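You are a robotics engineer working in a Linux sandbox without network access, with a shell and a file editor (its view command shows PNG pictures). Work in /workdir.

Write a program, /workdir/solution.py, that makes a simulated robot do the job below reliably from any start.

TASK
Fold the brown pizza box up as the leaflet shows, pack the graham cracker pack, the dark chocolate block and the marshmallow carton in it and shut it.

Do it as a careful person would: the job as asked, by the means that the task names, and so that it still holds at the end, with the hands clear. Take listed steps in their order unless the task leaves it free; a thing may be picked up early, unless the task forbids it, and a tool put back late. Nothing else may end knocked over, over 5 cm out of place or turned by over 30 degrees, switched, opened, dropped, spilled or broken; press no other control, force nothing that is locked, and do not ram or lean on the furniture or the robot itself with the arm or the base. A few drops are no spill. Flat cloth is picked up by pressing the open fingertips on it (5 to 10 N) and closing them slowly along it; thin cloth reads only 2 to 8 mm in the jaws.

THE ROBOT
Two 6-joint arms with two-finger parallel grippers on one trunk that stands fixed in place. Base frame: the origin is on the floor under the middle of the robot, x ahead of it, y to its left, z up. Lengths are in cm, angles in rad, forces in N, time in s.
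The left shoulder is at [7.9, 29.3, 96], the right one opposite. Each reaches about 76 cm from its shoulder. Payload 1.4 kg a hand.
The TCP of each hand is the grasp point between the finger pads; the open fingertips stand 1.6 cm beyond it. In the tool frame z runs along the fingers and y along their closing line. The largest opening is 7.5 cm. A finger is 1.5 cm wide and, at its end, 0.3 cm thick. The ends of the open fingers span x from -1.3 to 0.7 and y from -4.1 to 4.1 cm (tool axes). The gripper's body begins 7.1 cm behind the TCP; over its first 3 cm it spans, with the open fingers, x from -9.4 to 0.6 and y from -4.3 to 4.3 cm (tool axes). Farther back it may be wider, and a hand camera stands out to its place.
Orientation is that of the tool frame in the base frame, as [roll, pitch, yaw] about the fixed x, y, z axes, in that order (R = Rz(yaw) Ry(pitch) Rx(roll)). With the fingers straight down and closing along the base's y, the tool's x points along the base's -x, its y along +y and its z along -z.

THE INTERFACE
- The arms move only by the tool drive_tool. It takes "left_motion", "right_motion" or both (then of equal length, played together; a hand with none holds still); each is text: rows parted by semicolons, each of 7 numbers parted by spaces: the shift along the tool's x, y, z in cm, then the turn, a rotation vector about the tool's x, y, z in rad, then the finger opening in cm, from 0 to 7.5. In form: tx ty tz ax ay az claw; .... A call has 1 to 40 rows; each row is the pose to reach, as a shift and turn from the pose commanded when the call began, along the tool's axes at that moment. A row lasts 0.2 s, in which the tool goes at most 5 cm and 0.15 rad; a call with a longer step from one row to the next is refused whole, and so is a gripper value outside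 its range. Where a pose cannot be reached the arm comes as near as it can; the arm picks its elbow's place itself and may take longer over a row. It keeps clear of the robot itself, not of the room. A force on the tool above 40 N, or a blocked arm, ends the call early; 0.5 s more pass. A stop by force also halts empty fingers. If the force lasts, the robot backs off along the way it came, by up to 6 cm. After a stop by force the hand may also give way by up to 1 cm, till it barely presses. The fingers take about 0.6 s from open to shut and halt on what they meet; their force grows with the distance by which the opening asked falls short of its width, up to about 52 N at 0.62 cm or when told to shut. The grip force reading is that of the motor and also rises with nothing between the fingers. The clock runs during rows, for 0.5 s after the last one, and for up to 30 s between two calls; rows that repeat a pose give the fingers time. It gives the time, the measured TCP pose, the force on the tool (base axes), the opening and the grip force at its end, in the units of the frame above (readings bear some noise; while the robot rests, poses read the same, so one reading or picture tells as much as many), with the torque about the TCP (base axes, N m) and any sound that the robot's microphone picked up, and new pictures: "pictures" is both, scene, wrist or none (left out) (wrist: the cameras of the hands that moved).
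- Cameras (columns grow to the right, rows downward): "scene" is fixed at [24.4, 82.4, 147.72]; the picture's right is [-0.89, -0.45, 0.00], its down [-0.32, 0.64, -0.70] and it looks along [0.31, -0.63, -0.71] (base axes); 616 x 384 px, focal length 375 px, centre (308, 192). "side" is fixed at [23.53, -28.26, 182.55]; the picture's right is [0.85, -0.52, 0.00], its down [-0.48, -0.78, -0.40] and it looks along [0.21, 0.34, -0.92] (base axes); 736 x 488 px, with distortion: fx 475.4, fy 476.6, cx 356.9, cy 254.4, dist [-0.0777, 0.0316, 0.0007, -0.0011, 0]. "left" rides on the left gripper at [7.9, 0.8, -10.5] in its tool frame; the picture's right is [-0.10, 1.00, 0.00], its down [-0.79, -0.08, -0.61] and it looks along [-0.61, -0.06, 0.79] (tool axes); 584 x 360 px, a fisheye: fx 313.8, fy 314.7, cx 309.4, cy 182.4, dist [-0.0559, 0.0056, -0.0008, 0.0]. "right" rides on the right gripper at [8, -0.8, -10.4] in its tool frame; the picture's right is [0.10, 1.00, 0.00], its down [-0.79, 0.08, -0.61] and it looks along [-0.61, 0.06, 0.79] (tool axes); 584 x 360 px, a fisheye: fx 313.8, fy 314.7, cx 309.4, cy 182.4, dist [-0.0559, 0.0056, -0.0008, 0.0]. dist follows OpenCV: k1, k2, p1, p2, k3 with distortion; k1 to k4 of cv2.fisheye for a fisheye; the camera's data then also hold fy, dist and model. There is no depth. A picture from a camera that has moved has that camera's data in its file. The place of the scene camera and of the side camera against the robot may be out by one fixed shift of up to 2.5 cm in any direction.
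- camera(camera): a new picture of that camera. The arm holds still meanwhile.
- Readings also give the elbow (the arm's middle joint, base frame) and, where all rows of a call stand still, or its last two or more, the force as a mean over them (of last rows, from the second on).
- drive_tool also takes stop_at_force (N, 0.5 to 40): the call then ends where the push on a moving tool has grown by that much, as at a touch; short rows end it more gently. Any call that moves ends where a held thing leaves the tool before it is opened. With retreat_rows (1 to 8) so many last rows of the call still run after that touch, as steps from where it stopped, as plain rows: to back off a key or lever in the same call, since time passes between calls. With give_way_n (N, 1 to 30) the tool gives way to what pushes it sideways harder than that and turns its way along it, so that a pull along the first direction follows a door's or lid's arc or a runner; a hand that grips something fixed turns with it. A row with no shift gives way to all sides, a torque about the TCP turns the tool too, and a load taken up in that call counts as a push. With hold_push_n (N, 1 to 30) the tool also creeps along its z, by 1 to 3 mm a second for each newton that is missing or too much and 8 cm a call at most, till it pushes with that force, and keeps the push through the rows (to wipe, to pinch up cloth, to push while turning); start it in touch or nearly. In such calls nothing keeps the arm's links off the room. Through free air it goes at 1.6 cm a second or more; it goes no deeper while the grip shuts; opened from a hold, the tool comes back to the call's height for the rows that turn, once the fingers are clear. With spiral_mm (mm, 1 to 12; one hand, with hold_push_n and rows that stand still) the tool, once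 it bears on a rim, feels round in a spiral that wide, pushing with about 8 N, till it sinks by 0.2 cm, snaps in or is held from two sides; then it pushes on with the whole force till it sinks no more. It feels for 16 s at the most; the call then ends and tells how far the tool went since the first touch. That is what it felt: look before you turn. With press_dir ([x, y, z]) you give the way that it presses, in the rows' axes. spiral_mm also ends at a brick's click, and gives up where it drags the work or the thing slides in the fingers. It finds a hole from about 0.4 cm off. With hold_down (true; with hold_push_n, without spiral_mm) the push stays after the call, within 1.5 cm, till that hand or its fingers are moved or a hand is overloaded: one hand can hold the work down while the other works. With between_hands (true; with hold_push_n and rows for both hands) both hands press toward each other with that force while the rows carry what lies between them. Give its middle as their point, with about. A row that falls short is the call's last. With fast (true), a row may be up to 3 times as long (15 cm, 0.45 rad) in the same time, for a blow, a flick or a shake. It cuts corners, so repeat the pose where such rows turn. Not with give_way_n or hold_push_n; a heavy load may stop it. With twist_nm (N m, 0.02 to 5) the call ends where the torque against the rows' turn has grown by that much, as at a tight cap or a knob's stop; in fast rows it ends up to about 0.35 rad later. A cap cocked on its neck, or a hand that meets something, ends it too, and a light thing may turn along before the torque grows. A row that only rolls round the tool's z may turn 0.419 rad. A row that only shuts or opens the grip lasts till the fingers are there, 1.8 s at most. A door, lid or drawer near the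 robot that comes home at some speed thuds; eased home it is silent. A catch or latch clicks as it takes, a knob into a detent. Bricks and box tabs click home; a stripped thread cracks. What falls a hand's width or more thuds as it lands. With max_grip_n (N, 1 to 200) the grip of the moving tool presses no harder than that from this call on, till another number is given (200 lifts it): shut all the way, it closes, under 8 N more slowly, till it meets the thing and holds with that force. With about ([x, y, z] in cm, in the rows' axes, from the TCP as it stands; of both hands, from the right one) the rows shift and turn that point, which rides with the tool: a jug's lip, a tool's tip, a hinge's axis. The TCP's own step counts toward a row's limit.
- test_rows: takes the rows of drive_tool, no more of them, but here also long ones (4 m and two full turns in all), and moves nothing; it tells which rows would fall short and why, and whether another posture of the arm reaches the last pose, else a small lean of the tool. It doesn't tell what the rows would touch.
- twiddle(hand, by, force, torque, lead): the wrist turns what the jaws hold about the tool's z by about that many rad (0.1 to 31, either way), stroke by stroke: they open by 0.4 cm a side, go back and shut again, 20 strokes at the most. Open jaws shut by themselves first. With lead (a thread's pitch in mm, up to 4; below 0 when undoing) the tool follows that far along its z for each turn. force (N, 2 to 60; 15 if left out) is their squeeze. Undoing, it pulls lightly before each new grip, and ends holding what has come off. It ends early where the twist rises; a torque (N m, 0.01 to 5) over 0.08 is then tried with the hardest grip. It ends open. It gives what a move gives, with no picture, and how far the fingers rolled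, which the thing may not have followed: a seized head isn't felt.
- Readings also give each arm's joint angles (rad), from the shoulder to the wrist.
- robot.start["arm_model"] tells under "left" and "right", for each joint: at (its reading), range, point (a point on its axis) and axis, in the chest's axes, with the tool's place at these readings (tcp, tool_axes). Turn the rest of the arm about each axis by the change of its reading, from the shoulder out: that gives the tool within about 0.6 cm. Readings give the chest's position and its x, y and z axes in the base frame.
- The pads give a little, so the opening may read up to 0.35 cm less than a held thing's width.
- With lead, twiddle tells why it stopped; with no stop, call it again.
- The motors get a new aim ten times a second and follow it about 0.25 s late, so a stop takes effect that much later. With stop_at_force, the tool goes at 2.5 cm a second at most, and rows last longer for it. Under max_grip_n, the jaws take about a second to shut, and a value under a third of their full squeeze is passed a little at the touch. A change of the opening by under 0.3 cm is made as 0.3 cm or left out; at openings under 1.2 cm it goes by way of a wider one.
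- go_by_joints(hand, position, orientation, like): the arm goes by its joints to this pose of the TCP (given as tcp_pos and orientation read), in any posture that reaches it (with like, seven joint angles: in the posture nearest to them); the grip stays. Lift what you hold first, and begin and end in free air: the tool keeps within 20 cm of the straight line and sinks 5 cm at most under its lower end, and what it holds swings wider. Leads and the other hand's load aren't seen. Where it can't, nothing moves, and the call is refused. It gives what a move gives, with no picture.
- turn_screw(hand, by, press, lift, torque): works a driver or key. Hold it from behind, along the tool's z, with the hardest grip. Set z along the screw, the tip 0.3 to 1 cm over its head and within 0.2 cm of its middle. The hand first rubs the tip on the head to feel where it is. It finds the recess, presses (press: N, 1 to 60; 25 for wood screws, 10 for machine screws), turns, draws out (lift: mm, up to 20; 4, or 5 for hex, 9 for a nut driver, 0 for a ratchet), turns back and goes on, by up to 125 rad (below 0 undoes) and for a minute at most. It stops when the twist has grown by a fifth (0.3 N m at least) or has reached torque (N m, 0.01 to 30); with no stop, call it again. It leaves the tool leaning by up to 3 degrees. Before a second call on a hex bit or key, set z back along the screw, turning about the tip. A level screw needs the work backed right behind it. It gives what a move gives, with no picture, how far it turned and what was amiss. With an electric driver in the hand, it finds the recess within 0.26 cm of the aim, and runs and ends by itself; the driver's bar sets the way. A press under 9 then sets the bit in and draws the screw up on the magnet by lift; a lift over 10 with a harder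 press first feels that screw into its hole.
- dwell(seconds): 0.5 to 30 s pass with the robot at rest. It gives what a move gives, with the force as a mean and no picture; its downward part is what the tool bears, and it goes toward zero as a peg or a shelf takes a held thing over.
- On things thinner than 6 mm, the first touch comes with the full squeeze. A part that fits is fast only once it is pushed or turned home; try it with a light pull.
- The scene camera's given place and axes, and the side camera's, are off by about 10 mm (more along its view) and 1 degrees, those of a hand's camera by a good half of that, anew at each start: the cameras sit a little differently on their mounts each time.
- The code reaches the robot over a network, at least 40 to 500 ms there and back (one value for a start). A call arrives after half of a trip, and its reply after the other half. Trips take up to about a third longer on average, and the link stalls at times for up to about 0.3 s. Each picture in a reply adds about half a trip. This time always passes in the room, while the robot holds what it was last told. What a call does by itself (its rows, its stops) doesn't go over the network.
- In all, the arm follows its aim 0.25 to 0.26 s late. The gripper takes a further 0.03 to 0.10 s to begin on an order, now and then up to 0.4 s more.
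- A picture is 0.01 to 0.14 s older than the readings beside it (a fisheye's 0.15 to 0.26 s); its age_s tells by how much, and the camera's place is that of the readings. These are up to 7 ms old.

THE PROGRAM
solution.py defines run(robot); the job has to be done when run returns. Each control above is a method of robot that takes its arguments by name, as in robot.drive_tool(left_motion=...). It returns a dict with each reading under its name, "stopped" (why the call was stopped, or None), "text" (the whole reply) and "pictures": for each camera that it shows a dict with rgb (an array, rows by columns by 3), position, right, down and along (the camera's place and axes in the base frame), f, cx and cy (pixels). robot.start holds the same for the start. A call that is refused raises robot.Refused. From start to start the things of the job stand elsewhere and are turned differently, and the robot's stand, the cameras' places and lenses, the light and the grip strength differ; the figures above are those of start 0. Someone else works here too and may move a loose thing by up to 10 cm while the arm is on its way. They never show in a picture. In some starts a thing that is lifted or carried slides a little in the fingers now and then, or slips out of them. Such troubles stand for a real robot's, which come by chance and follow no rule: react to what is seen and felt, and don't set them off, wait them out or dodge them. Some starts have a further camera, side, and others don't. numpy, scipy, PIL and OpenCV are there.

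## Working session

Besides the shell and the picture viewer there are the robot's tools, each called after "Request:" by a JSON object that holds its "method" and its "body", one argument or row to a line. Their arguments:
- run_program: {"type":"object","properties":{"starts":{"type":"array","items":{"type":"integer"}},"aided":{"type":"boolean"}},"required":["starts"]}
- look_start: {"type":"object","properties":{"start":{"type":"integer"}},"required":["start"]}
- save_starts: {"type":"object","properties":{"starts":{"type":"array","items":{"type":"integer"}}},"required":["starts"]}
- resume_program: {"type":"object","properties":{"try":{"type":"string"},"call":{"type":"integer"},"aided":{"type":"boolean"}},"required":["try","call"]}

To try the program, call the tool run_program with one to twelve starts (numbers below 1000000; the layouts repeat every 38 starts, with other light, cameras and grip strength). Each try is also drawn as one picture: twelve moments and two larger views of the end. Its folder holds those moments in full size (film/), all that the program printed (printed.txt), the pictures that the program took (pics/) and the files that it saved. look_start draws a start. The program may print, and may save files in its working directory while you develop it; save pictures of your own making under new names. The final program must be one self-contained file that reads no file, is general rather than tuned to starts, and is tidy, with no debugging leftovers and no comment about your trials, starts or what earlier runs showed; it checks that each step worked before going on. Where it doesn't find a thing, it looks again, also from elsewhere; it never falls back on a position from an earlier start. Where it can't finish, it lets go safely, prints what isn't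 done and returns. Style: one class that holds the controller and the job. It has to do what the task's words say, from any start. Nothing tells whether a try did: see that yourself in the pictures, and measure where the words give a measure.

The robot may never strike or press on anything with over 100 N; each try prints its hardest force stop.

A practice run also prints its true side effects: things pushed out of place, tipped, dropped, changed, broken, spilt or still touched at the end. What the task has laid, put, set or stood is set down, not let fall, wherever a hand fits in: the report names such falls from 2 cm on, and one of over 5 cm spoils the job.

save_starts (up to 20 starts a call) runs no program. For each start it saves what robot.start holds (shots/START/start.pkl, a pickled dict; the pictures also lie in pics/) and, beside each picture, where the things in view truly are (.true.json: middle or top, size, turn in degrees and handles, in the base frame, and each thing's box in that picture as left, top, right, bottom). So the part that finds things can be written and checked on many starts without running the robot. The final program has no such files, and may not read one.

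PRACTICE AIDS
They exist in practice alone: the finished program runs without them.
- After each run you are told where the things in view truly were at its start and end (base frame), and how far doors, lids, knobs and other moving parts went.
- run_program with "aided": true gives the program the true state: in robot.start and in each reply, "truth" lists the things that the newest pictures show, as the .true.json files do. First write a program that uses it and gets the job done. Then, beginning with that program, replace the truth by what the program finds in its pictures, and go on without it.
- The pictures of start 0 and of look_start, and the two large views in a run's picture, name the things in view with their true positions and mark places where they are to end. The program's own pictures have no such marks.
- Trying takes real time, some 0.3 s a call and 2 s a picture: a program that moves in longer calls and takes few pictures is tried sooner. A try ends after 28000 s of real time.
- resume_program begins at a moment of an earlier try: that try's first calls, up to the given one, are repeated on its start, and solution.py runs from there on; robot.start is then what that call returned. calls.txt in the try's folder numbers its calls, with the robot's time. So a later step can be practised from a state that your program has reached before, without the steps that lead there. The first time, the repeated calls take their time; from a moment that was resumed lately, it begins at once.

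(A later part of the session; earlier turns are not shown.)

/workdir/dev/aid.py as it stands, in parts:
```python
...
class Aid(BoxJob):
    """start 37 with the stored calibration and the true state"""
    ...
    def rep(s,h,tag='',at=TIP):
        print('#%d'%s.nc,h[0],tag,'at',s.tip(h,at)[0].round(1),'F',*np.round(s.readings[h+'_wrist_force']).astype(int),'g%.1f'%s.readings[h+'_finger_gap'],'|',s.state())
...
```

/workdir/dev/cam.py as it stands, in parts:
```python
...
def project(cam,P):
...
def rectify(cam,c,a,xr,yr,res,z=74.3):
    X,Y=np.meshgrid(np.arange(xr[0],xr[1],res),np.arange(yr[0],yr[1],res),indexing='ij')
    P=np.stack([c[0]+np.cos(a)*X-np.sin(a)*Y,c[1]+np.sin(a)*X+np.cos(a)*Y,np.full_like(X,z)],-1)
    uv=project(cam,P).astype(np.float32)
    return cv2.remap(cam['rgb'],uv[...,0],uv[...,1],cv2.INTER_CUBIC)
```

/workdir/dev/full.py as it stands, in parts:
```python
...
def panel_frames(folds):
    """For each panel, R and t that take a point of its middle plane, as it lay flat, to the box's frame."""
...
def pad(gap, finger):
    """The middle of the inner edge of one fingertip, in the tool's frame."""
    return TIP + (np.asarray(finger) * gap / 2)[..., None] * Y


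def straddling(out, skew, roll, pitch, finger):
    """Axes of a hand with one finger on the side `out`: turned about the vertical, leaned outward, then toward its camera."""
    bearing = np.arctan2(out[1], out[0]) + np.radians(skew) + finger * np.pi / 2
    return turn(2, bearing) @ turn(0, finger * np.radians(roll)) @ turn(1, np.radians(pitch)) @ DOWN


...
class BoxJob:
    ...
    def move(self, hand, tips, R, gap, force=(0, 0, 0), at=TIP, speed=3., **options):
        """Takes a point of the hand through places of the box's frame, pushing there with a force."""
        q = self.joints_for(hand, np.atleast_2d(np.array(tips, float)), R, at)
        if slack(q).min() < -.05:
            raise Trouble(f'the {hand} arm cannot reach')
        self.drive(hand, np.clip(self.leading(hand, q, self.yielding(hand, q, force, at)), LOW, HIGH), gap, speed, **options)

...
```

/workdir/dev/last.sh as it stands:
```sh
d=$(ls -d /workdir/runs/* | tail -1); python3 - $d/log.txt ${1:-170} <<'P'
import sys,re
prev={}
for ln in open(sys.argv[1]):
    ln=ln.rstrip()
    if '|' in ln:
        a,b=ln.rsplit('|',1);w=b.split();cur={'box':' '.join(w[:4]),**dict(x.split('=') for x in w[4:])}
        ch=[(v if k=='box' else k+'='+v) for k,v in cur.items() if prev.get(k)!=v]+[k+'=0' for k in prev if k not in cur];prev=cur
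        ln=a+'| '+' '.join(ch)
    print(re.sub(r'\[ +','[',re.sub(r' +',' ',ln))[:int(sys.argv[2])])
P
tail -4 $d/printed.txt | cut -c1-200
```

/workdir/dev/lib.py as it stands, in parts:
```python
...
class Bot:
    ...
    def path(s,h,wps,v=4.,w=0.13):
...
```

Request:
{"method": "resume_program", "body": {
  "try": "054_start37",
  "call": 187,
  "aided": true
}}

```text
start 37: the program crashed; ended at 616 s after 9 calls; force stops 0; side effects: none; picture: runs/056_start37/film.png
truly, at the start (base frame, cm): brown pizza box middle [46.6, 2.2, 74.1], turned 2.0 degrees; graham cracker pack middle [22.1, -27.0, 75.1], turned -92.0 degrees; brown pizza box inside top [46.6, 2.4, 74.3], turned 2.0 degrees; dark chocolate block middle [40.6, -22.0, 74.8], turned -162.0 degrees; marshmallow carton middle [40.9, -37.2, 75.3], turned -142.0 degrees; brown pizza box left side middle [35.2, 1.8, 74.1], turned to -0.0 degrees (shut 90.0, open 0.0); brown pizza box left front ear middle [35.6, -9.9, 74.1], turned to -0.0 degrees (shut 90.0, open 0.0); brown pizza box left back ear middle [34.9, 13.6, 74.1], turned to 0.0 degrees (shut 90.0, open 0.0); brown pizza box front wall middle [47.0, -9.7, 74.1], turned to -0.0 degrees (shut 90.0, open 0.0); brown pizza box wall top middle [47.1, -12.8, 74.1], turned to -0.0 degrees (shut 90.0, open 0.0); brown pizza box inner wall middle [47.2, -15.9, 74.1], turned to -0.0 degrees (shut 90.0, open 0.0); brown pizza box back wall middle [46.3, 14.1, 74.1], turned to -0.0 degrees (shut 90.0, open 0.0); brown pizza box left lid wing middle [35.6, 25.5, 74.1], turned to 0.0 degrees (shut 90.0, open 0.0); brown pizza box right side middle [58.1, 2.5, 74.1], turned to -0.0 degrees (shut 90.0, open 0.0); brown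 pizza box right front ear middle [58.4, -9.2, 74.1], turned to -0.0 degrees (shut 90.0, open 0.0); brown pizza box lid middle [46.0, 25.5, 74.1], turned to 0.0 degrees (shut 90.0, open 0.0)
truly, at the end (base frame, cm): brown pizza box middle [38.7, 9.8, 74.2], turned -2.0 degrees; graham cracker pack middle [22.1, -27.0, 75.1], turned -92.0 degrees; brown pizza box inside top [38.7, 10.0, 74.3], turned -2.0 degrees; dark chocolate block middle [40.6, -22.1, 74.8], turned -164.0 degrees; marshmallow carton middle [40.9, -37.2, 75.3], turned -142.0 degrees; brown pizza box inner wall middle [38.3, 0.1, 79.7], turned to 61.6 degrees (shut 90.0, open 0.0); brown pizza box right side middle [47.5, 9.5, 76.9], turned to 87.0 degrees (shut 90.0, open 0.0); brown pizza box right front ear middle [44.2, 0.6, 77.1], turned to 87.2 degrees (shut 90.0, open 0.0); brown pizza box left side middle [30.0, 10.1, 76.9], turned to 90.2 degrees (shut 90.0, open 0.0); brown pizza box wall top middle [38.2, -2.6, 78.8], turned to 54.6 degrees (shut 90.0, open 0.0); brown pizza box left front ear middle [32.6, 1.1, 76.9], turned to 87.5 degrees (shut 90.0, open 0.0); brown pizza box front wall middle [38.3, -1.0, 76.3], turned to 51.9 degrees (shut 90.0, open 0.0); brown pizza box back wall middle [39.2, 21.7, 74.2], turned to -0.0 degrees (shut 90.0, open 0.0); brown pizza box right back ear middle [48.1, 21.2, 76.9], turned to -3.2 degrees (shut 90.0, open 0.0); brown pizza box left back ear middle [29.7, 21.8, 76.9], turned to -15.2 degrees (shut 90.0, open 0.0); brown pizza box lid middle [39.6, 33.1, 74.1], turned to -0.0 degrees (shut 90.0, open 0.0)
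truly, parts that move: brown pizza box left side turns from 90 (shut) to 0 (open) degrees: -0 at the start, -0 to 90.3 on the way, 90.2 at the end; brown pizza box left front ear turns from 90 (shut) to 0 (open) degrees: -0 at the start, -0 to 95.1 on the way, 87.5 at the end; brown pizza box left back ear turns from 90 (shut) to 0 (open) degrees: 0 at the start, -15.2 to 0 on the way, -15.2 at the end; brown pizza box front wall turns from 90 (shut) to 0 (open) degrees: -0 at the start, -0 to 90.6 on the way, 51.9 at the end; brown pizza box wall top turns from 90 (shut) to 0 (open) degrees: -0 at the start, -0 to 98.1 on the way, 54.6 at the end; brown pizza box inner wall turns from 90 (shut) to 0 (open) degrees: -0 at the start, -0 to 112.9 on the way, 61.6 at the end; brown pizza box back wall turns from 90 (shut) to 0 (open) degrees: -0 at the start, -0 to -0 on the way, -0 at the end; brown pizza box left lid wing turns from 90 (shut) to 0 (open) degrees: 0 at the start, 0 to 0.4 on the way, 0.4 at the end
Traceback (most recent call last):
  File "solution.py", line 15, in run
    A=leaning(25,270,90);b.hover(h,(3,-3,7),A,7);b.shot('right')
                         ~~~~~~~^^^^^^^^^^^^^^^^
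  File "/workdir/dev/full.py", line 508, in hover
    self.travel(hand, self.joints_for(hand, np.array(tip, float), R, at), gap)
    ~~~~~~~~~~~^^^^^^^^^^^^^^^^^^^^^^^^^^^^^^^^^^^^^^^^^^^^^^^^^^^^^^^^^^^^^^^
  File "/workdir/dev/full.py", line 499, in travel
    self.drive(hand, path[(len(path) - 1) % 2::2], gap, 4.8)
    ~~~~~~~~~~^^^^^^^^^^^^^^^^^^^^^^^^^^^^^^^^^^^^^^^^^^^^^^
  File "/workdir/dev/aid.py", line 44, in drive
    try: BoxJob.drive(s,h,q,*a,**k);s.save()
         ~~~~~~~~~~~~^^^^^^^^^^^^^^
  File "/workdir/dev/full.py", line 463, in drive
    raise Trouble(f'the {hand} arm stopped: {reply["stopped"] or "out of reach"}')
full.Trouble: the right arm stopped: out of reach
```

```bash
cd /workdir; bash dev/last.sh 300
```

```text
start | 38.6 9.8 y-2 t0 ns=90 fs=90 nfe=90 ffe=90 nbe=-15 fbe=-3 fw=90 wt=97 iw=61
#188 r at [-0.3 -8.9 0.5] F -2 -4 -2 g0.9 | wt=68 iw=112
{'stopped': None, 'time_s': 508.9, 'pictures': {}}
#189 r at [-0. -8.8 0.5] F 3 3 6 g0.8 | wt=67 iw=113
{'stopped': None, 'time_s': 511.2, 'pictures': {}}
#190 r at [-0. -8.8 9.7] F -1 -1 -1 g4.0 | fs=87 nfe=88 ffe=87 fw=52 wt=55 iw=62
#191 r at [0. -8.8 9.8] F 1 0 0 g4.0 | 
61.6 54.6
#192 r at [0.1 -8.7 9.9] F 1 0 0 g4.0 | 38.7 9.8 y-2 t0
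61.6 54.6
#193 r at [0. -8.7 9.9] F 0 0 1 g4.0 | 
61.6 54.6
 >> right hand out of reach, approached as far as the arm can: row 15 (row 15: joint 6 at its end (1 is at the shoulder); short by 0.7 cm and 0.07 rad)
#196 r STOP at [0.8 -0.3 9.4] F 0 0 0 g7.0 | 
q left [-0.07 0.01 0.12 -0.12 -0.04 0.24]
         ~~~~~~~~~~~~^^^^^^^^^^^^^^
  File "/workdir/dev/full.py", line 463, in drive
    raise Trouble(f'the {hand} arm stopped: {reply["stopped"] or "out of reach"}')
full.Trouble: the right arm stopped: out of reach
```

```bash
cd /workdir; cat > solution.py <<'E'
import sys
sys.path.insert(0,'/workdir/dev')
from aid import *
def run(robot):
    b=Aid(robot,189,'056_start37');b.talk=1;h='right'
    outer = np.array([0, -9.35, 1.])
    def st():
        a=[b.T['brown pizza box '+n]['now'] for n in('front wall','wall top','inner wall')]
        R,t=panel_frames({**b.folds,**dict(zip(('front wall','wall top','inner wall'),a))})['inner wall'];print('     ',a,(t-21*R[:,1]).round(2),b.readings['right_gripper_force'],b.readings['right_finger_gap'])
    st()
    for roll, lift, y in ((0,-20,0),(0,-28,0),(0,0,-4),(0,0,-8),(4,0,0),(8,2,0),(12,2,0),(0,-8,0)):
        b.move(h, [outer] * 3, straddling(-Y, 0, roll, 0, -1), 0, lift * Z+y*Y, pad(1.2, -1), .8);b.rep(h,str((roll,lift,y)));st()
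    R=straddling(-Y,0,0,0,-1)
    b.move(h, [(0, -8.8, 1), (0, -8.8, 1), (0, -8.8, 10)], R, 4, speed=1.5);b.rep(h);st()
E
```

```text
(no output)
```

Request:
{"method": "resume_program", "body": {
  "try": "056_start37",
  "call": 189,
  "aided": true
}}

```text
start 37: the program ran to its end; ended at 532 s after 9 calls; force stops 0; side effects: snack box is still touched; picture: runs/057_start37/film.png
truly, at the start (base frame, cm): brown pizza box middle [46.6, 2.2, 74.1], turned 2.0 degrees; graham cracker pack middle [22.1, -27.0, 75.1], turned -92.0 degrees; brown pizza box inside top [46.6, 2.4, 74.3], turned 2.0 degrees; dark chocolate block middle [40.6, -22.0, 74.8], turned -162.0 degrees; marshmallow carton middle [40.9, -37.2, 75.3], turned -142.0 degrees; brown pizza box left side middle [35.2, 1.8, 74.1], turned to -0.0 degrees (shut 90.0, open 0.0); brown pizza box left front ear middle [35.6, -9.9, 74.1], turned to -0.0 degrees (shut 90.0, open 0.0); brown pizza box left back ear middle [34.9, 13.6, 74.1], turned to 0.0 degrees (shut 90.0, open 0.0); brown pizza box front wall middle [47.0, -9.7, 74.1], turned to -0.0 degrees (shut 90.0, open 0.0); brown pizza box wall top middle [47.1, -12.8, 74.1], turned to -0.0 degrees (shut 90.0, open 0.0); brown pizza box inner wall middle [47.2, -15.9, 74.1], turned to -0.0 degrees (shut 90.0, open 0.0); brown pizza box back wall middle [46.3, 14.1, 74.1], turned to -0.0 degrees (shut 90.0, open 0.0); brown pizza box left lid wing middle [35.6, 25.5, 74.1], turned to 0.0 degrees (shut 90.0, open 0.0); brown pizza box right side middle [58.1, 2.5, 74.1], turned to -0.0 degrees (shut 90.0, open 0.0); brown pizza box right front ear middle [58.4, -9.2, 74.1], turned to -0.0 degrees (shut 90.0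, open 0.0); brown pizza box lid middle [46.0, 25.5, 74.1], turned to 0.0 degrees (shut 90.0, open 0.0)
truly, at the end (base frame, cm): brown pizza box middle [39.0, 9.1, 74.1], turned -6.0 degrees; graham cracker pack middle [22.1, -27.0, 75.1], turned -92.0 degrees; brown pizza box inside top [39.1, 9.3, 74.3], turned -6.0 degrees; dark chocolate block middle [40.6, -22.1, 74.8], turned -164.0 degrees; marshmallow carton middle [40.9, -37.2, 75.3], turned -142.0 degrees; brown pizza box wall top middle [38.1, 0.3, 79.8], turned to 69.5 degrees (shut 90.0, open 0.0); brown pizza box left side middle [30.4, 10.0, 76.9], turned to 90.2 degrees (shut 90.0, open 0.0); brown pizza box inner wall middle [38.2, 0.7, 77.2], turned to 109.0 degrees (shut 90.0, open 0.0); brown pizza box front wall middle [38.1, 0.0, 76.9], turned to 89.8 degrees (shut 90.0, open 0.0); brown pizza box back wall middle [40.3, 21.0, 74.1], turned to 0.0 degrees (shut 90.0, open 0.0); brown pizza box left back ear middle [30.9, 21.7, 76.9], turned to -15.1 degrees (shut 90.0, open 0.0); brown pizza box right side middle [47.6, 8.2, 76.9], turned to 90.1 degrees (shut 90.0, open 0.0); brown pizza box right back ear middle [49.0, 19.9, 76.9], turned to -3.2 degrees (shut 90.0, open 0.0); brown pizza box lid middle [41.4, 32.3, 74.1], turned to -0.0 degrees (shut 90.0, open 0.0); brown pizza box left lid wing middle [31.2, 33.7, 74.2], turned to 0.5 degrees (shut 90.0, open 0.0); brown pizza box right lid wing middle [51.8, 31.6, 74.2], turned to 0.0 degrees (shut 90.0, open 0.0)
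truly, parts that move: brown pizza box left side turns from 90 (shut) to 0 (open) degrees: -0 at the start, -0 to 90.3 on the way, 90.2 at the end; brown pizza box left front ear turns from 90 (shut) to 0 (open) degrees: -0 at the start, -0 to 89.9 on the way, 89.6 at the end; brown pizza box left back ear turns from 90 (shut) to 0 (open) degrees: 0 at the start, -15.1 to 0 on the way, -15.1 at the end; brown pizza box front wall turns from 90 (shut) to 0 (open) degrees: -0 at the start, -0 to 90.4 on the way, 89.8 at the end; brown pizza box wall top turns from 90 (shut) to 0 (open) degrees: -0 at the start, -0 to 97.4 on the way, 69.5 at the end; brown pizza box inner wall turns from 90 (shut) to 0 (open) degrees: -0 at the start, -0 to 114 on the way, 109 at the end; brown pizza box back wall turns from 90 (shut) to 0 (open) degrees: -0 at the start, -0 to -0 on the way, 0 at the end; brown pizza box left lid wing turns from 90 (shut) to 0 (open) degrees: 0 at the start, 0 to 0.5 on the way, 0.5 at the end
```

```bash
cd /workdir; bash dev/last.sh 300
```

```text
start | 38.6 9.8 y-2 t0 ns=90 fs=90 nfe=90 ffe=90 nbe=-15 fbe=-3 fw=90 wt=67 iw=113
 [90.1, 67.1, 112.9] [0. -8.52 0.26] 48.3 0.83
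#190 r (0, -20, 0) at [-0. -8.6 0.7] F -1 0 18 g0.8 | 
 [90.1, 67.3, 112.7] [0. -8.52 0.26] 48.9 0.83
#191 r (0, -28, 0) at [0. -8.7 0.7] F -2 0 27 g0.8 | wt=68 iw=112
 [90.1, 68.3, 111.7] [0. -8.52 0.25] 48.5 0.83
#192 r (0, 0, -4) at [-0. -9. 0.4] F 0 4 -1 g0.8 | 
 [90.1, 68.5, 111.6] [0. -8.53 0.25] 48.2 0.83
#193 r (0, 0, -8) at [-0. -8.8 0.5] F 2 8 -1 g0.8 | wt=69 iw=111
 [90.0, 68.7, 111.4] [0. -8.53 0.25] 48.6 0.83
#194 r (4, 0, 0) at [-0. -8.9 0.5] F 2 3 -1 g0.9 | wt=67 iw=113
 [90.1, 66.9, 113.1] [0. -8.52 0.27] 49.9 0.88
#195 r (8, 2, 0) at [-0.1 -9.4 0.4] F 2 7 -3 g1.0 | 38.9 9.4 y-5 t0 wt=66 iw=114
 [90.0, 66.0, 113.9] [0. -8.52 0.28] 50.1 0.96
#196 r (12, 2, 0) at [-0.2 -9.5 0.5] F 4 10 -2 g1.2 | 39.0 9.1 y-6 t0 wt=63
 [89.9, 63.4, 114.0] [0. -8.29 0.31] 50.6 1.18
#197 r (0, -8, 0) at [-0.4 -9.4 0.5] F -3 -4 6 g0.9 | wt=70 iw=110
 [90.3, 70.4, 109.7] [0. -8.52 0.22] 49.0 0.86
#198 r at [-0.1 -8.9 9.5] F -1 0 -1 g4.0 | iw=109
 [89.8, 69.5, 109.0] [0. -8.37 0.24] 0.0 4.02
```

```bash
cd /workdir; python3 - <<'E'
import sys;sys.path.insert(0,'dev')
from cam import *
from PIL import Image
im=Image.open('view/blank.png');print(im.size)
import pickle
data,st=pickle.load(open('dev/cal37.pkl','rb'))
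best=[]
c=np.array([46.6,2.2,74.]);a=np.radians(2.0)
for i,d in enumerate(data):
    if 'cm' in d:
        P=c+[0,-14,0];uv=project(d['cm'],np.array([c+[4,-8.6,0],c+[4,-21,0],c+[-4,-8.6,0]]));dist=np.linalg.norm(d['cm']['position']-P)
        if (uv>5).all() and (uv<[580,350]).all(): best.append((dist,i,d['n'],d['mad']))
print(sorted(best)[:6])
ims=[]
for _,i,_,_ in sorted(best)[:2]:
    cm=data[i]['cm'];r=rectify(cm,c,a,(-10,10),(-22,-7),.03)
    for y in (-21,-20.75,-15.34,-14.66,-9.15,-8.47): u=int((y+22)/.03);r[320:345,u]=(255,0,0)
    ims.append(r)
cv2.imwrite('view/a.png',np.hstack(ims)[...,::-1])
E
```

```text
(1340, 720)
[(np.float64(26.361733568543855), 32, np.int64(208), np.float64(0.14157552022317516)), (np.float64(28.465336705865248), 17, np.int64(123), np.float64(0.24161979117483465)), (np.float64(29.592185849035243), 43, np.int64(231), np.float64(0.1785606384718954)), (np.float64(29.869916433952152), 13, np.int64(118), np.float64(0.13515143582713682)), (np.float64(31.21244374380097), 11, np.int64(118), np.float64(0.1556332387656298)), (np.float64(31.225839945209696), 19, np.int64(105), np.float64(0.15775546547736358))]
```

View /workdir/view/a.png

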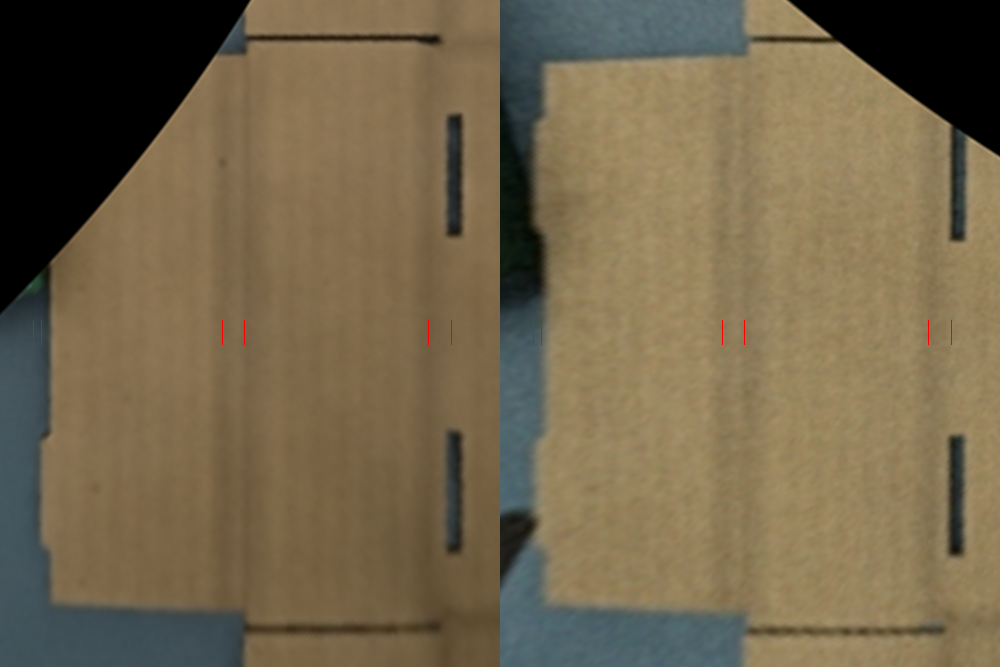

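```bash
cd /workdir; ls; ls src dev; wc -l src/*.py dev/*.py; cat solution.py; cat dev/build.sh; cat dev/last.sh
```

```text
dev
pics
runs
shots
solution.py
src
start0
view
dev:
__pycache__
aid.py
build.sh
cal37.pkl
cam.py
exp.py
exp0.py
full.py
geom.py
kin.py
last.sh
lib.py
mont.py
pairs.pkl
rect.py
stiff.pkl
summ.py
sweep37.pkl
t1.py
t10.py
t11.py
t12.py
t13.py
t14.py
t15.py
t2.py
t20.py
t21.py
t22.py
t23.py
t24.py
t25.py
t3.py
t4.py
t5.py
t6.py
t7.py
t8.py
t9.py
vis.py
x37.pkl

src:
a_head.py
c_rig.py
e_fold.py
f_ears.py
g_front.py
   271 src/a_head.py
   232 src/c_rig.py
   264 src/e_fold.py
    49 src/f_ears.py
    82 src/g_front.py
    53 dev/aid.py
    26 dev/cam.py
    50 dev/exp.py
    37 dev/exp0.py
   898 dev/full.py
    19 dev/geom.py
    78 dev/kin.py
   100 dev/lib.py
    14 dev/mont.py
    28 dev/rect.py
    14 dev/summ.py
    10 dev/t1.py
    12 dev/t10.py
    42 dev/t11.py
    53 dev/t12.py
    10 dev/t13.py
    26 dev/t14.py
    22 dev/t15.py
    16 dev/t2.py
     8 dev/t20.py
    18 dev/t21.py
    16 dev/t22.py
    13 dev/t23.py
    33 dev/t24.py
    12 dev/t25.py
    20 dev/t3.py
    16 dev/t4.py
    29 dev/t5.py
    18 dev/t6.py
    35 dev/t7.py
    37 dev/t8.py
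    12 dev/t9.py
   116 dev/vis.py
  2789 total
import sys
sys.path.insert(0,'/workdir/dev')
from aid import *
def run(robot):
    b=Aid(robot,189,'056_start37');b.talk=1;h='right'
    outer = np.array([0, -9.35, 1.])
    def st():
        a=[b.T['brown pizza box '+n]['now'] for n in('front wall','wall top','inner wall')]
        R,t=panel_frames({**b.folds,**dict(zip(('front wall','wall top','inner wall'),a))})['inner wall'];print('     ',a,(t-21*R[:,1]).round(2),b.readings['right_gripper_force'],b.readings['right_finger_gap'])
    st()
    for roll, lift, y in ((0,-20,0),(0,-28,0),(0,0,-4),(0,0,-8),(4,0,0),(8,2,0),(12,2,0),(0,-8,0)):
        b.move(h, [outer] * 3, straddling(-Y, 0, roll, 0, -1), 0, lift * Z+y*Y, pad(1.2, -1), .8);b.rep(h,str((roll,lift,y)));st()
    R=straddling(-Y,0,0,0,-1)
    b.move(h, [(0, -8.8, 1), (0, -8.8, 1), (0, -8.8, 10)], R, 4, speed=1.5);b.rep(h);st()
cd /workdir; cat src/[a-z]_*.py > dev/full.py
d=$(ls -d /workdir/runs/* | tail -1); python3 - $d/log.txt ${1:-170} <<'P'
import sys,re
prev={}
for ln in open(sys.argv[1]):
    ln=ln.rstrip()
    if '|' in ln:
        a,b=ln.rsplit('|',1);w=b.split();cur={'box':' '.join(w[:4]),**dict(x.split('=') for x in w[4:])}
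        ch=[(v if k=='box' else k+'='+v) for k,v in cur.items() if prev.get(k)!=v]+[k+'=0' for k in prev if k not in cur];prev=cur
        ln=a+'| '+' '.join(ch)
    print(re.sub(r'\[ +','[',re.sub(r' +',' ',ln))[:int(sys.argv[2])])
P
tail -4 $d/printed.txt | cut -c1-200
```

```bash
cd /workdir; cat src/a_head.py
```

```text
"""Folds a pizza box from its flat blank, packs three snacks in it and shuts it.

Lengths are in cm, forces in N, creases in degrees. The box's frame has its origin on the table under the
middle of the base, y toward the lid, x toward the far side and z up.
"""
import cv2
import numpy as np
from scipy.ndimage import map_coordinates
from scipy.spatial.transform import Rotation

# ---------------------------------------------------------------- the robot

HANDS = ('left', 'right')
OTHER = {'left': 'right', 'right': 'left'}
SIGN = {'left': -1, 'right': 1}
CHEST = np.array([6., 0, 96])
UPPER, FORE, WRIST, FLANGE = 26.4, (24.5, 6.0), 7.4, (4.4, 0.0, 16.63)
LOW = np.array([-2.58, -1.54, 0.035, -1.536, 0.035, -2.06])
HIGH = np.array([3.02, 2.06, 3.05, 1.536, 3.107, 2.06])
STIFF = np.array([80., 80, 80, 10, 10, 10])
FLEX = .1
MOST_LAG = 11.8
TOOL = np.array([[0., 0, 1], [0, 1, 0], [-1, 0, 0]])
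TIP = np.array([-.05, 0, 1.6])
X, Y, Z = np.eye(3)
DOWN = np.diag([1., -1, -1])


def turn(axis, angle):
    """Rotation matrices about a coordinate axis."""
    c, s = np.cos(angle), np.sin(angle)
    i, j = (axis + 1) % 3, (axis + 2) % 3
    R = np.zeros(np.shape(angle) + (3, 3))
    R[..., axis, axis] = 1
    R[..., i, i], R[..., j, j], R[..., j, i], R[..., i, j] = c, c, s, -s
    return R


def rotation(vector):
    vector = np.array(vector, float)
    return Rotation.from_rotvec(vector.reshape(-1, 3)).as_matrix().reshape(vector.shape + (3,))


def rotvec(R):
    return Rotation.from_matrix(np.reshape(R, (-1, 3, 3))).as_rotvec().reshape(np.shape(R)[:-1])


def apply(R, v):
    return (R @ np.asarray(v, float)[..., None])[..., 0]


def length(v):
    return np.linalg.norm(v, axis=-1)


def unit(v):
    return v / (length(v)[..., None] + 1e-12)


def grid(*values):
    """All combinations of the values, one flat array for each."""
    return [a.ravel().astype(float) for a in np.meshgrid(*values, indexing='ij')]


def leaning(lean, toward, camera):
    """Axes of a hand that points down, its camera at one bearing, and is then leaned toward another."""
    lean, toward, camera = np.radians(np.broadcast_arrays(lean, toward, camera))
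    return turn(2, toward) @ turn(1, lean) @ turn(2, camera - toward) @ DOWN


def chain(hand, q):
    """TCP, tool axes, and each joint's origin and axis."""
    s = SIGN[hand]
    R0 = turn(2, s * q[..., 0])
    R1 = R0 @ turn(1, q[..., 1])
    R2 = R1 @ turn(1, q[..., 2] - np.pi / 2)
    R3 = R2 @ turn(1, q[..., 3])
    R = R3 @ turn(2, s * (np.pi / 2 - q[..., 4])) @ turn(0, s * q[..., 5]) @ TOOL
    shoulder = CHEST - 30 * s * Y + 2 * R0[..., 0]
    elbow = shoulder + UPPER * R1[..., 2]
    wrist = elbow + FORE[0] * R2[..., 0] + FORE[1] * R2[..., 2]
    flange = wrist + WRIST * R3[..., 0]
    origins = np.stack([shoulder - 2 * R0[..., 0], shoulder, elbow, wrist, flange, flange], -2)
    axes = np.stack([s * R0[..., 2], R0[..., 1], R0[..., 1], R0[..., 1], -s * R3[..., 2], s * R[..., 2]], -2)
    return flange + apply(R, FLANGE), R, origins, axes


def inverse(hand, p, R):
    """Joint angles of a pose; beyond the reach, the elbow's angle falls far below its range."""
    s = SIGN[hand]
    w = p - apply(R, FLANGE) - CHEST + 30 * s * Y
    swing = np.arctan2(w[..., 1], w[..., 0])
    M = turn(2, -swing) @ R @ TOOL.T
    pitch = np.arctan2(-M[..., 2, 0], M[..., 0, 0])
    yaw = np.arcsin(np.clip(M[..., 1, 0], -1, 1))
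    roll = np.arctan2(-M[..., 1, 2], M[..., 1, 1])
    out = np.hypot(w[..., 0], w[..., 1]) - 2 - WRIST * np.cos(pitch)
    up = w[..., 2] + WRIST * np.sin(pitch)
    fore = np.hypot(*FORE)
    c = (out ** 2 + up ** 2 - UPPER ** 2 - fore ** 2) / (2 * UPPER * fore)
    bend = np.arccos(np.clip(c, -1, 1))
    shoulder = np.arctan2(out, up) - np.arctan2(fore * np.sin(bend), UPPER + fore * np.cos(bend))
    elbow = bend + np.arctan2(FORE[1], FORE[0])
    wrist = pitch - shoulder - elbow + np.pi / 2
    return np.stack([s * swing, shoulder, np.where(c < 1, elbow, -c), wrist, np.pi / 2 - s * yaw, s * roll], -1)


def slack(q):
    """How far the joints are from their ends; a nearly straight elbow counts as an end."""
    return np.minimum(np.minimum(q - LOW, HIGH - q).min(-1), .5 * (q[..., 2] - .45))


def finger_section(depth):
    """Least x, greatest x and thickness of a finger, so far behind its tip."""
    return -.8 - .78 * depth, .7 + 0 * depth, np.minimum(.3 + .23 * depth, 1.4)


def finger_balls():
    balls = []
    for depth, count in ((.3, 2), (1.2, 3), (2.4, 3), (3.8, 3), (5.4, 4), (7.2, 4)):
        low, high, thick = finger_section(depth)
        r = thick / 2 + .1
        balls += [(x, side * thick / 2, 1.6 - depth, r) for x in np.linspace(low + r, high - r, count) for side in (-1, 1)]
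    return np.array(balls)


FINGERS = finger_balls()
PALM = np.array([(x, y, -9, 2.1) for x in (-7.4, -4.4, -1.4) for y in (-2.4, 2.4)] + [(-8.6, y, -6.4, 1.2) for y in (-4.6, 4.6)]
                + [(-4.4, 0, -13, 3.3), (3.5, 0, -12, 1.3), (8.7, 0, -12, 2.2)])
# balls round the links: how many joints lie before the link, the place in its frame, the radius
LINKS = np.array([(2, 0, 0, 13.2, 4.6), (2, 0, 0, 19.8, 4.6), (2, 0, -.5, 26.4, 5.2)] + [(3, x, 0, z, 4.1) for x, z in ((6, 4), (12, 6), (19, 5.6), (25, 6))]
                 + [(4, 1.8, 0, 1, 4.5), (4, 5, 0, 7.3, 3.3), (4, 8.5, 0, 7.3, 3.4), (4, 7.4, 0, 2.5, 3.2), (4, 7.4, 0, -1, 3.4)])
RADII = np.r_[FINGERS[:, 3], PALM[:, 3], LINKS[:, 4]]
IS_FINGER = np.arange(len(RADII)) < len(FINGERS)
IS_ROOT = np.flatnonzero(FINGERS[:, 2] < -3)


def arm_balls(hand, q, gap):
    """Middles of the balls, with RADII, that wrap the fingers, the hand and the arm."""
    p, R, origins, _ = chain(hand, q)
    joint = LINKS[:, 0].astype(int) - 1
    pitches = (np.cumsum(q[..., 1:4], -1) - [0, np.pi / 2, np.pi / 2])[..., joint - 1]
    links = origins[..., joint, :] + apply(turn(1, pitches), LINKS[:, 1:4]) @ turn(2, -SIGN[hand] * q[..., 0])
    spread = np.r_[np.sign(FINGERS[:, 1]), np.zeros(len(PALM))][:, None] * Y / 2
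    local = np.r_[FINGERS, PALM][:, :3] + np.asarray(gap, float)[..., None, None] * spread
    return np.concatenate([p[..., None, :] + local @ np.swapaxes(R, -1, -2), links], -2)


def distance_to_block(points, block):
    middle, R, half = block
    d = np.abs((points - middle) @ R) - half
    return length(np.maximum(d, 0)) + np.minimum(d.max(-1), 0)


TRUNK = [(np.array([0, 0, 87.]), np.eye(3), np.array([16, 45, 2.5])), (np.array([-6, 0, 100.]), np.eye(3), np.array([8, 8, 60.]))]

# ---------------------------------------------------------------- the blank

CARD = .3


def mirrored(outline, x=1, y=1):
    return (np.array(outline) * [x, y])[::x * y]


def rectangle(half_width, start, end):
    return np.array([(-half_width, start), (half_width, start), (half_width, end), (-half_width, end)])


SIDE = [(8.65, -8.82), (14.15, -8.82), (14.15, 8.82), (8.65, 8.82)]
EAR = [(8.95, 8.82), (14.0, 8.82), (14.0, 12.9), (13.1, 14.7), (8.95, 14.7)]
WING = [(8.17, 15.3), (9.3, 15.75), (10.9, 17.1), (12.2, 18.9), (12.95, 20.6), (12.95, 29.7), (8.17, 31.4)]
# name: parent, the way from its crease to its free edge, the crease's place along that way, outline; all lying flat
PANELS = {
    'base': (None, Y, 0, rectangle(8.65, -9.15, 9.15)),
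    'near side': ('base', -X, 8.65, mirrored(SIDE, x=-1)),
    'far side': ('base', X, 8.65, mirrored(SIDE)),
    'near front ear': ('near side', -Y, 8.82, mirrored(EAR, -1, -1)),
    'far front ear': ('far side', -Y, 8.82, mirrored(EAR, y=-1)),
    'near back ear': ('near side', Y, 8.82, mirrored(EAR, x=-1)),
    'far back ear': ('far side', Y, 8.82, mirrored(EAR)),
    'front wall': ('base', -Y, 9.15, rectangle(8.75, -14.66, -9.15)),
    'wall top': ('front wall', -Y, 14.66, rectangle(8.3, -15.34, -14.66)),
    'inner wall': ('wall top', -Y, 15.34, rectangle(8.25, -20.75, -15.34)),
    'back wall': ('base', Y, 9.16, rectangle(8.75, 9.16, 14.67)),
    'lid': ('back wall', Y, 14.67, rectangle(8.3, 14.67, 32)),
    'near wing': ('lid', -X, 8.17, mirrored(WING, x=-1)),
    'far wing': ('lid', X, 8.17, mirrored(WING)),
    'lid flap': ('lid', Y, 32, np.array([(-7.7, 32), (7.7, 32), (6.6, 36.8), (-6.6, 36.8)]))}


def panel_frames(folds):
    """For each panel, R and t that take a point of its middle plane, as it lay flat, to the box's frame."""
    frames = {}
    for name, (parent, out, crease, _) in PANELS.items():
        if parent is None:
            frames[name] = np.eye(3), CARD / 2 * Z
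            continue
        R = rotation(np.cross(out, Z) * np.radians(folds[name]))
        Rp, tp = frames[parent]
        frames[name] = Rp @ R, tp + Rp @ (crease * (out - R @ out))
    return frames


def outside(outline, points):
    """How far points lie outside a convex outline; below zero within it."""
    along = np.roll(outline, -1, 0) - outline
    normals = unit(np.c_[along[:, 1], -along[:, 0]])
    return (points[..., :2] @ normals.T - (outline * normals).sum(1)).max(-1)


def finger_rims(gap, finger, depth):
    """Points on the long edges of both fingers, or of the one on that side, from the middle of the tip."""
    low, high, thick = finger_section(depth)
    return np.concatenate([np.c_[x, side * (gap / 2 + y), 1.6 - depth] for x in (low, high) for y in (0 * thick, thick)
                           for side in ((finger,) if finger else (-1, 1))]) - TIP - finger * gap / 2 * Y


def just_touching(name, folds, tip, R, gap, away, finger=0):
    """Shifts fingertips along `away` to where the fingers (both, or the one on that side) just touch a panel."""
    rims = finger_rims(gap, finger, np.arange(0, 6, .12))
    Rp, tp = panel_frames(folds)[name]
    shifts = np.arange(4, -2, -.05)
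    points = (tip + rims @ R.T + shifts[:, None, None] * away - tp) @ Rp
    hit = ((np.abs(points[..., 2]) < CARD / 2 + .03) & (outside(PANELS[name][3], points) < 0)).any(1)
    return tip + away * (shifts[hit.argmax()] if hit.any() else 0)


class Trouble(Exception):
    """A step that cannot be done as planned."""


LIFT_GAP, EAR_GAP, HOOK_GAP = 5., 4., 1.6
# how far from its edge the inner finger stands while a flap is squeezed, and how far the hand then rolls
SQUEEZES = {'near side': (6.7, 28), 'far side': (6.7, 28), 'inner wall': (5.6, 34), 'near wing': (6, 30), 'far wing': (6, 30), 'lid flap': (6, 30)}
PARKED = np.array([-.45, -.1, 1.75, 1.3, 1.57, -.45])


def pad(gap, finger):
    """The middle of the inner edge of one fingertip, in the tool's frame."""
    return TIP + (np.asarray(finger) * gap / 2)[..., None] * Y


def straddling(out, skew, roll, pitch, finger):
    """Axes of a hand with one finger on the side `out`: turned about the vertical, leaned outward, then toward its camera."""
    bearing = np.arctan2(out[1], out[0]) + np.radians(skew) + finger * np.pi / 2
    return turn(2, bearing) @ turn(0, finger * np.radians(roll)) @ turn(1, np.radians(pitch)) @ DOWN


def lowest(R, gap=0, finger=0):
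    """How far the lowest corner of the shut fingertips, or of one finger, lies under their middle."""
    return -(finger_rims(gap, finger, np.zeros(1)) @ R[2]).min()


def poor_catch(R, out):
    """A cost for a finger's pad that would ride over a flat edge, or hang over it, rather than catch it."""
    rims = np.array([(x, 0, -depth) for depth in (0, 4.) for x in finger_section(depth)[:2]]) @ np.swapaxes(R, -1, -2)
    lead, height = -(rims @ out), rims[..., 2]
    low = height[:, :2].argmin(1)
    rows = np.arange(len(R))
    lead, height = lead - lead[rows, low][:, None], height - height[rows, low][:, None]
    blunt = np.where(height[rows, 1 - low] > .08, lead[rows, 1 - low] - .3 * height[rows, 1 - low], 0)
    overhang = (lead[:, 2:] / np.maximum(height[:, 2:], .1)).max(1)
    return (10 * np.maximum(blunt, 0)) ** 2 + (np.maximum(overhang, 0) / .2) ** 2



def overhang(R, way):
    """How far a finger's long edges lean that way, for each cm of height."""
    edges = np.array([(0, 0, -1), (-.78, 0, -1)]) @ np.swapaxes(R, -1, -2)
    return (edges @ way / np.maximum(edges[..., 2], .1)).max(-1)
```

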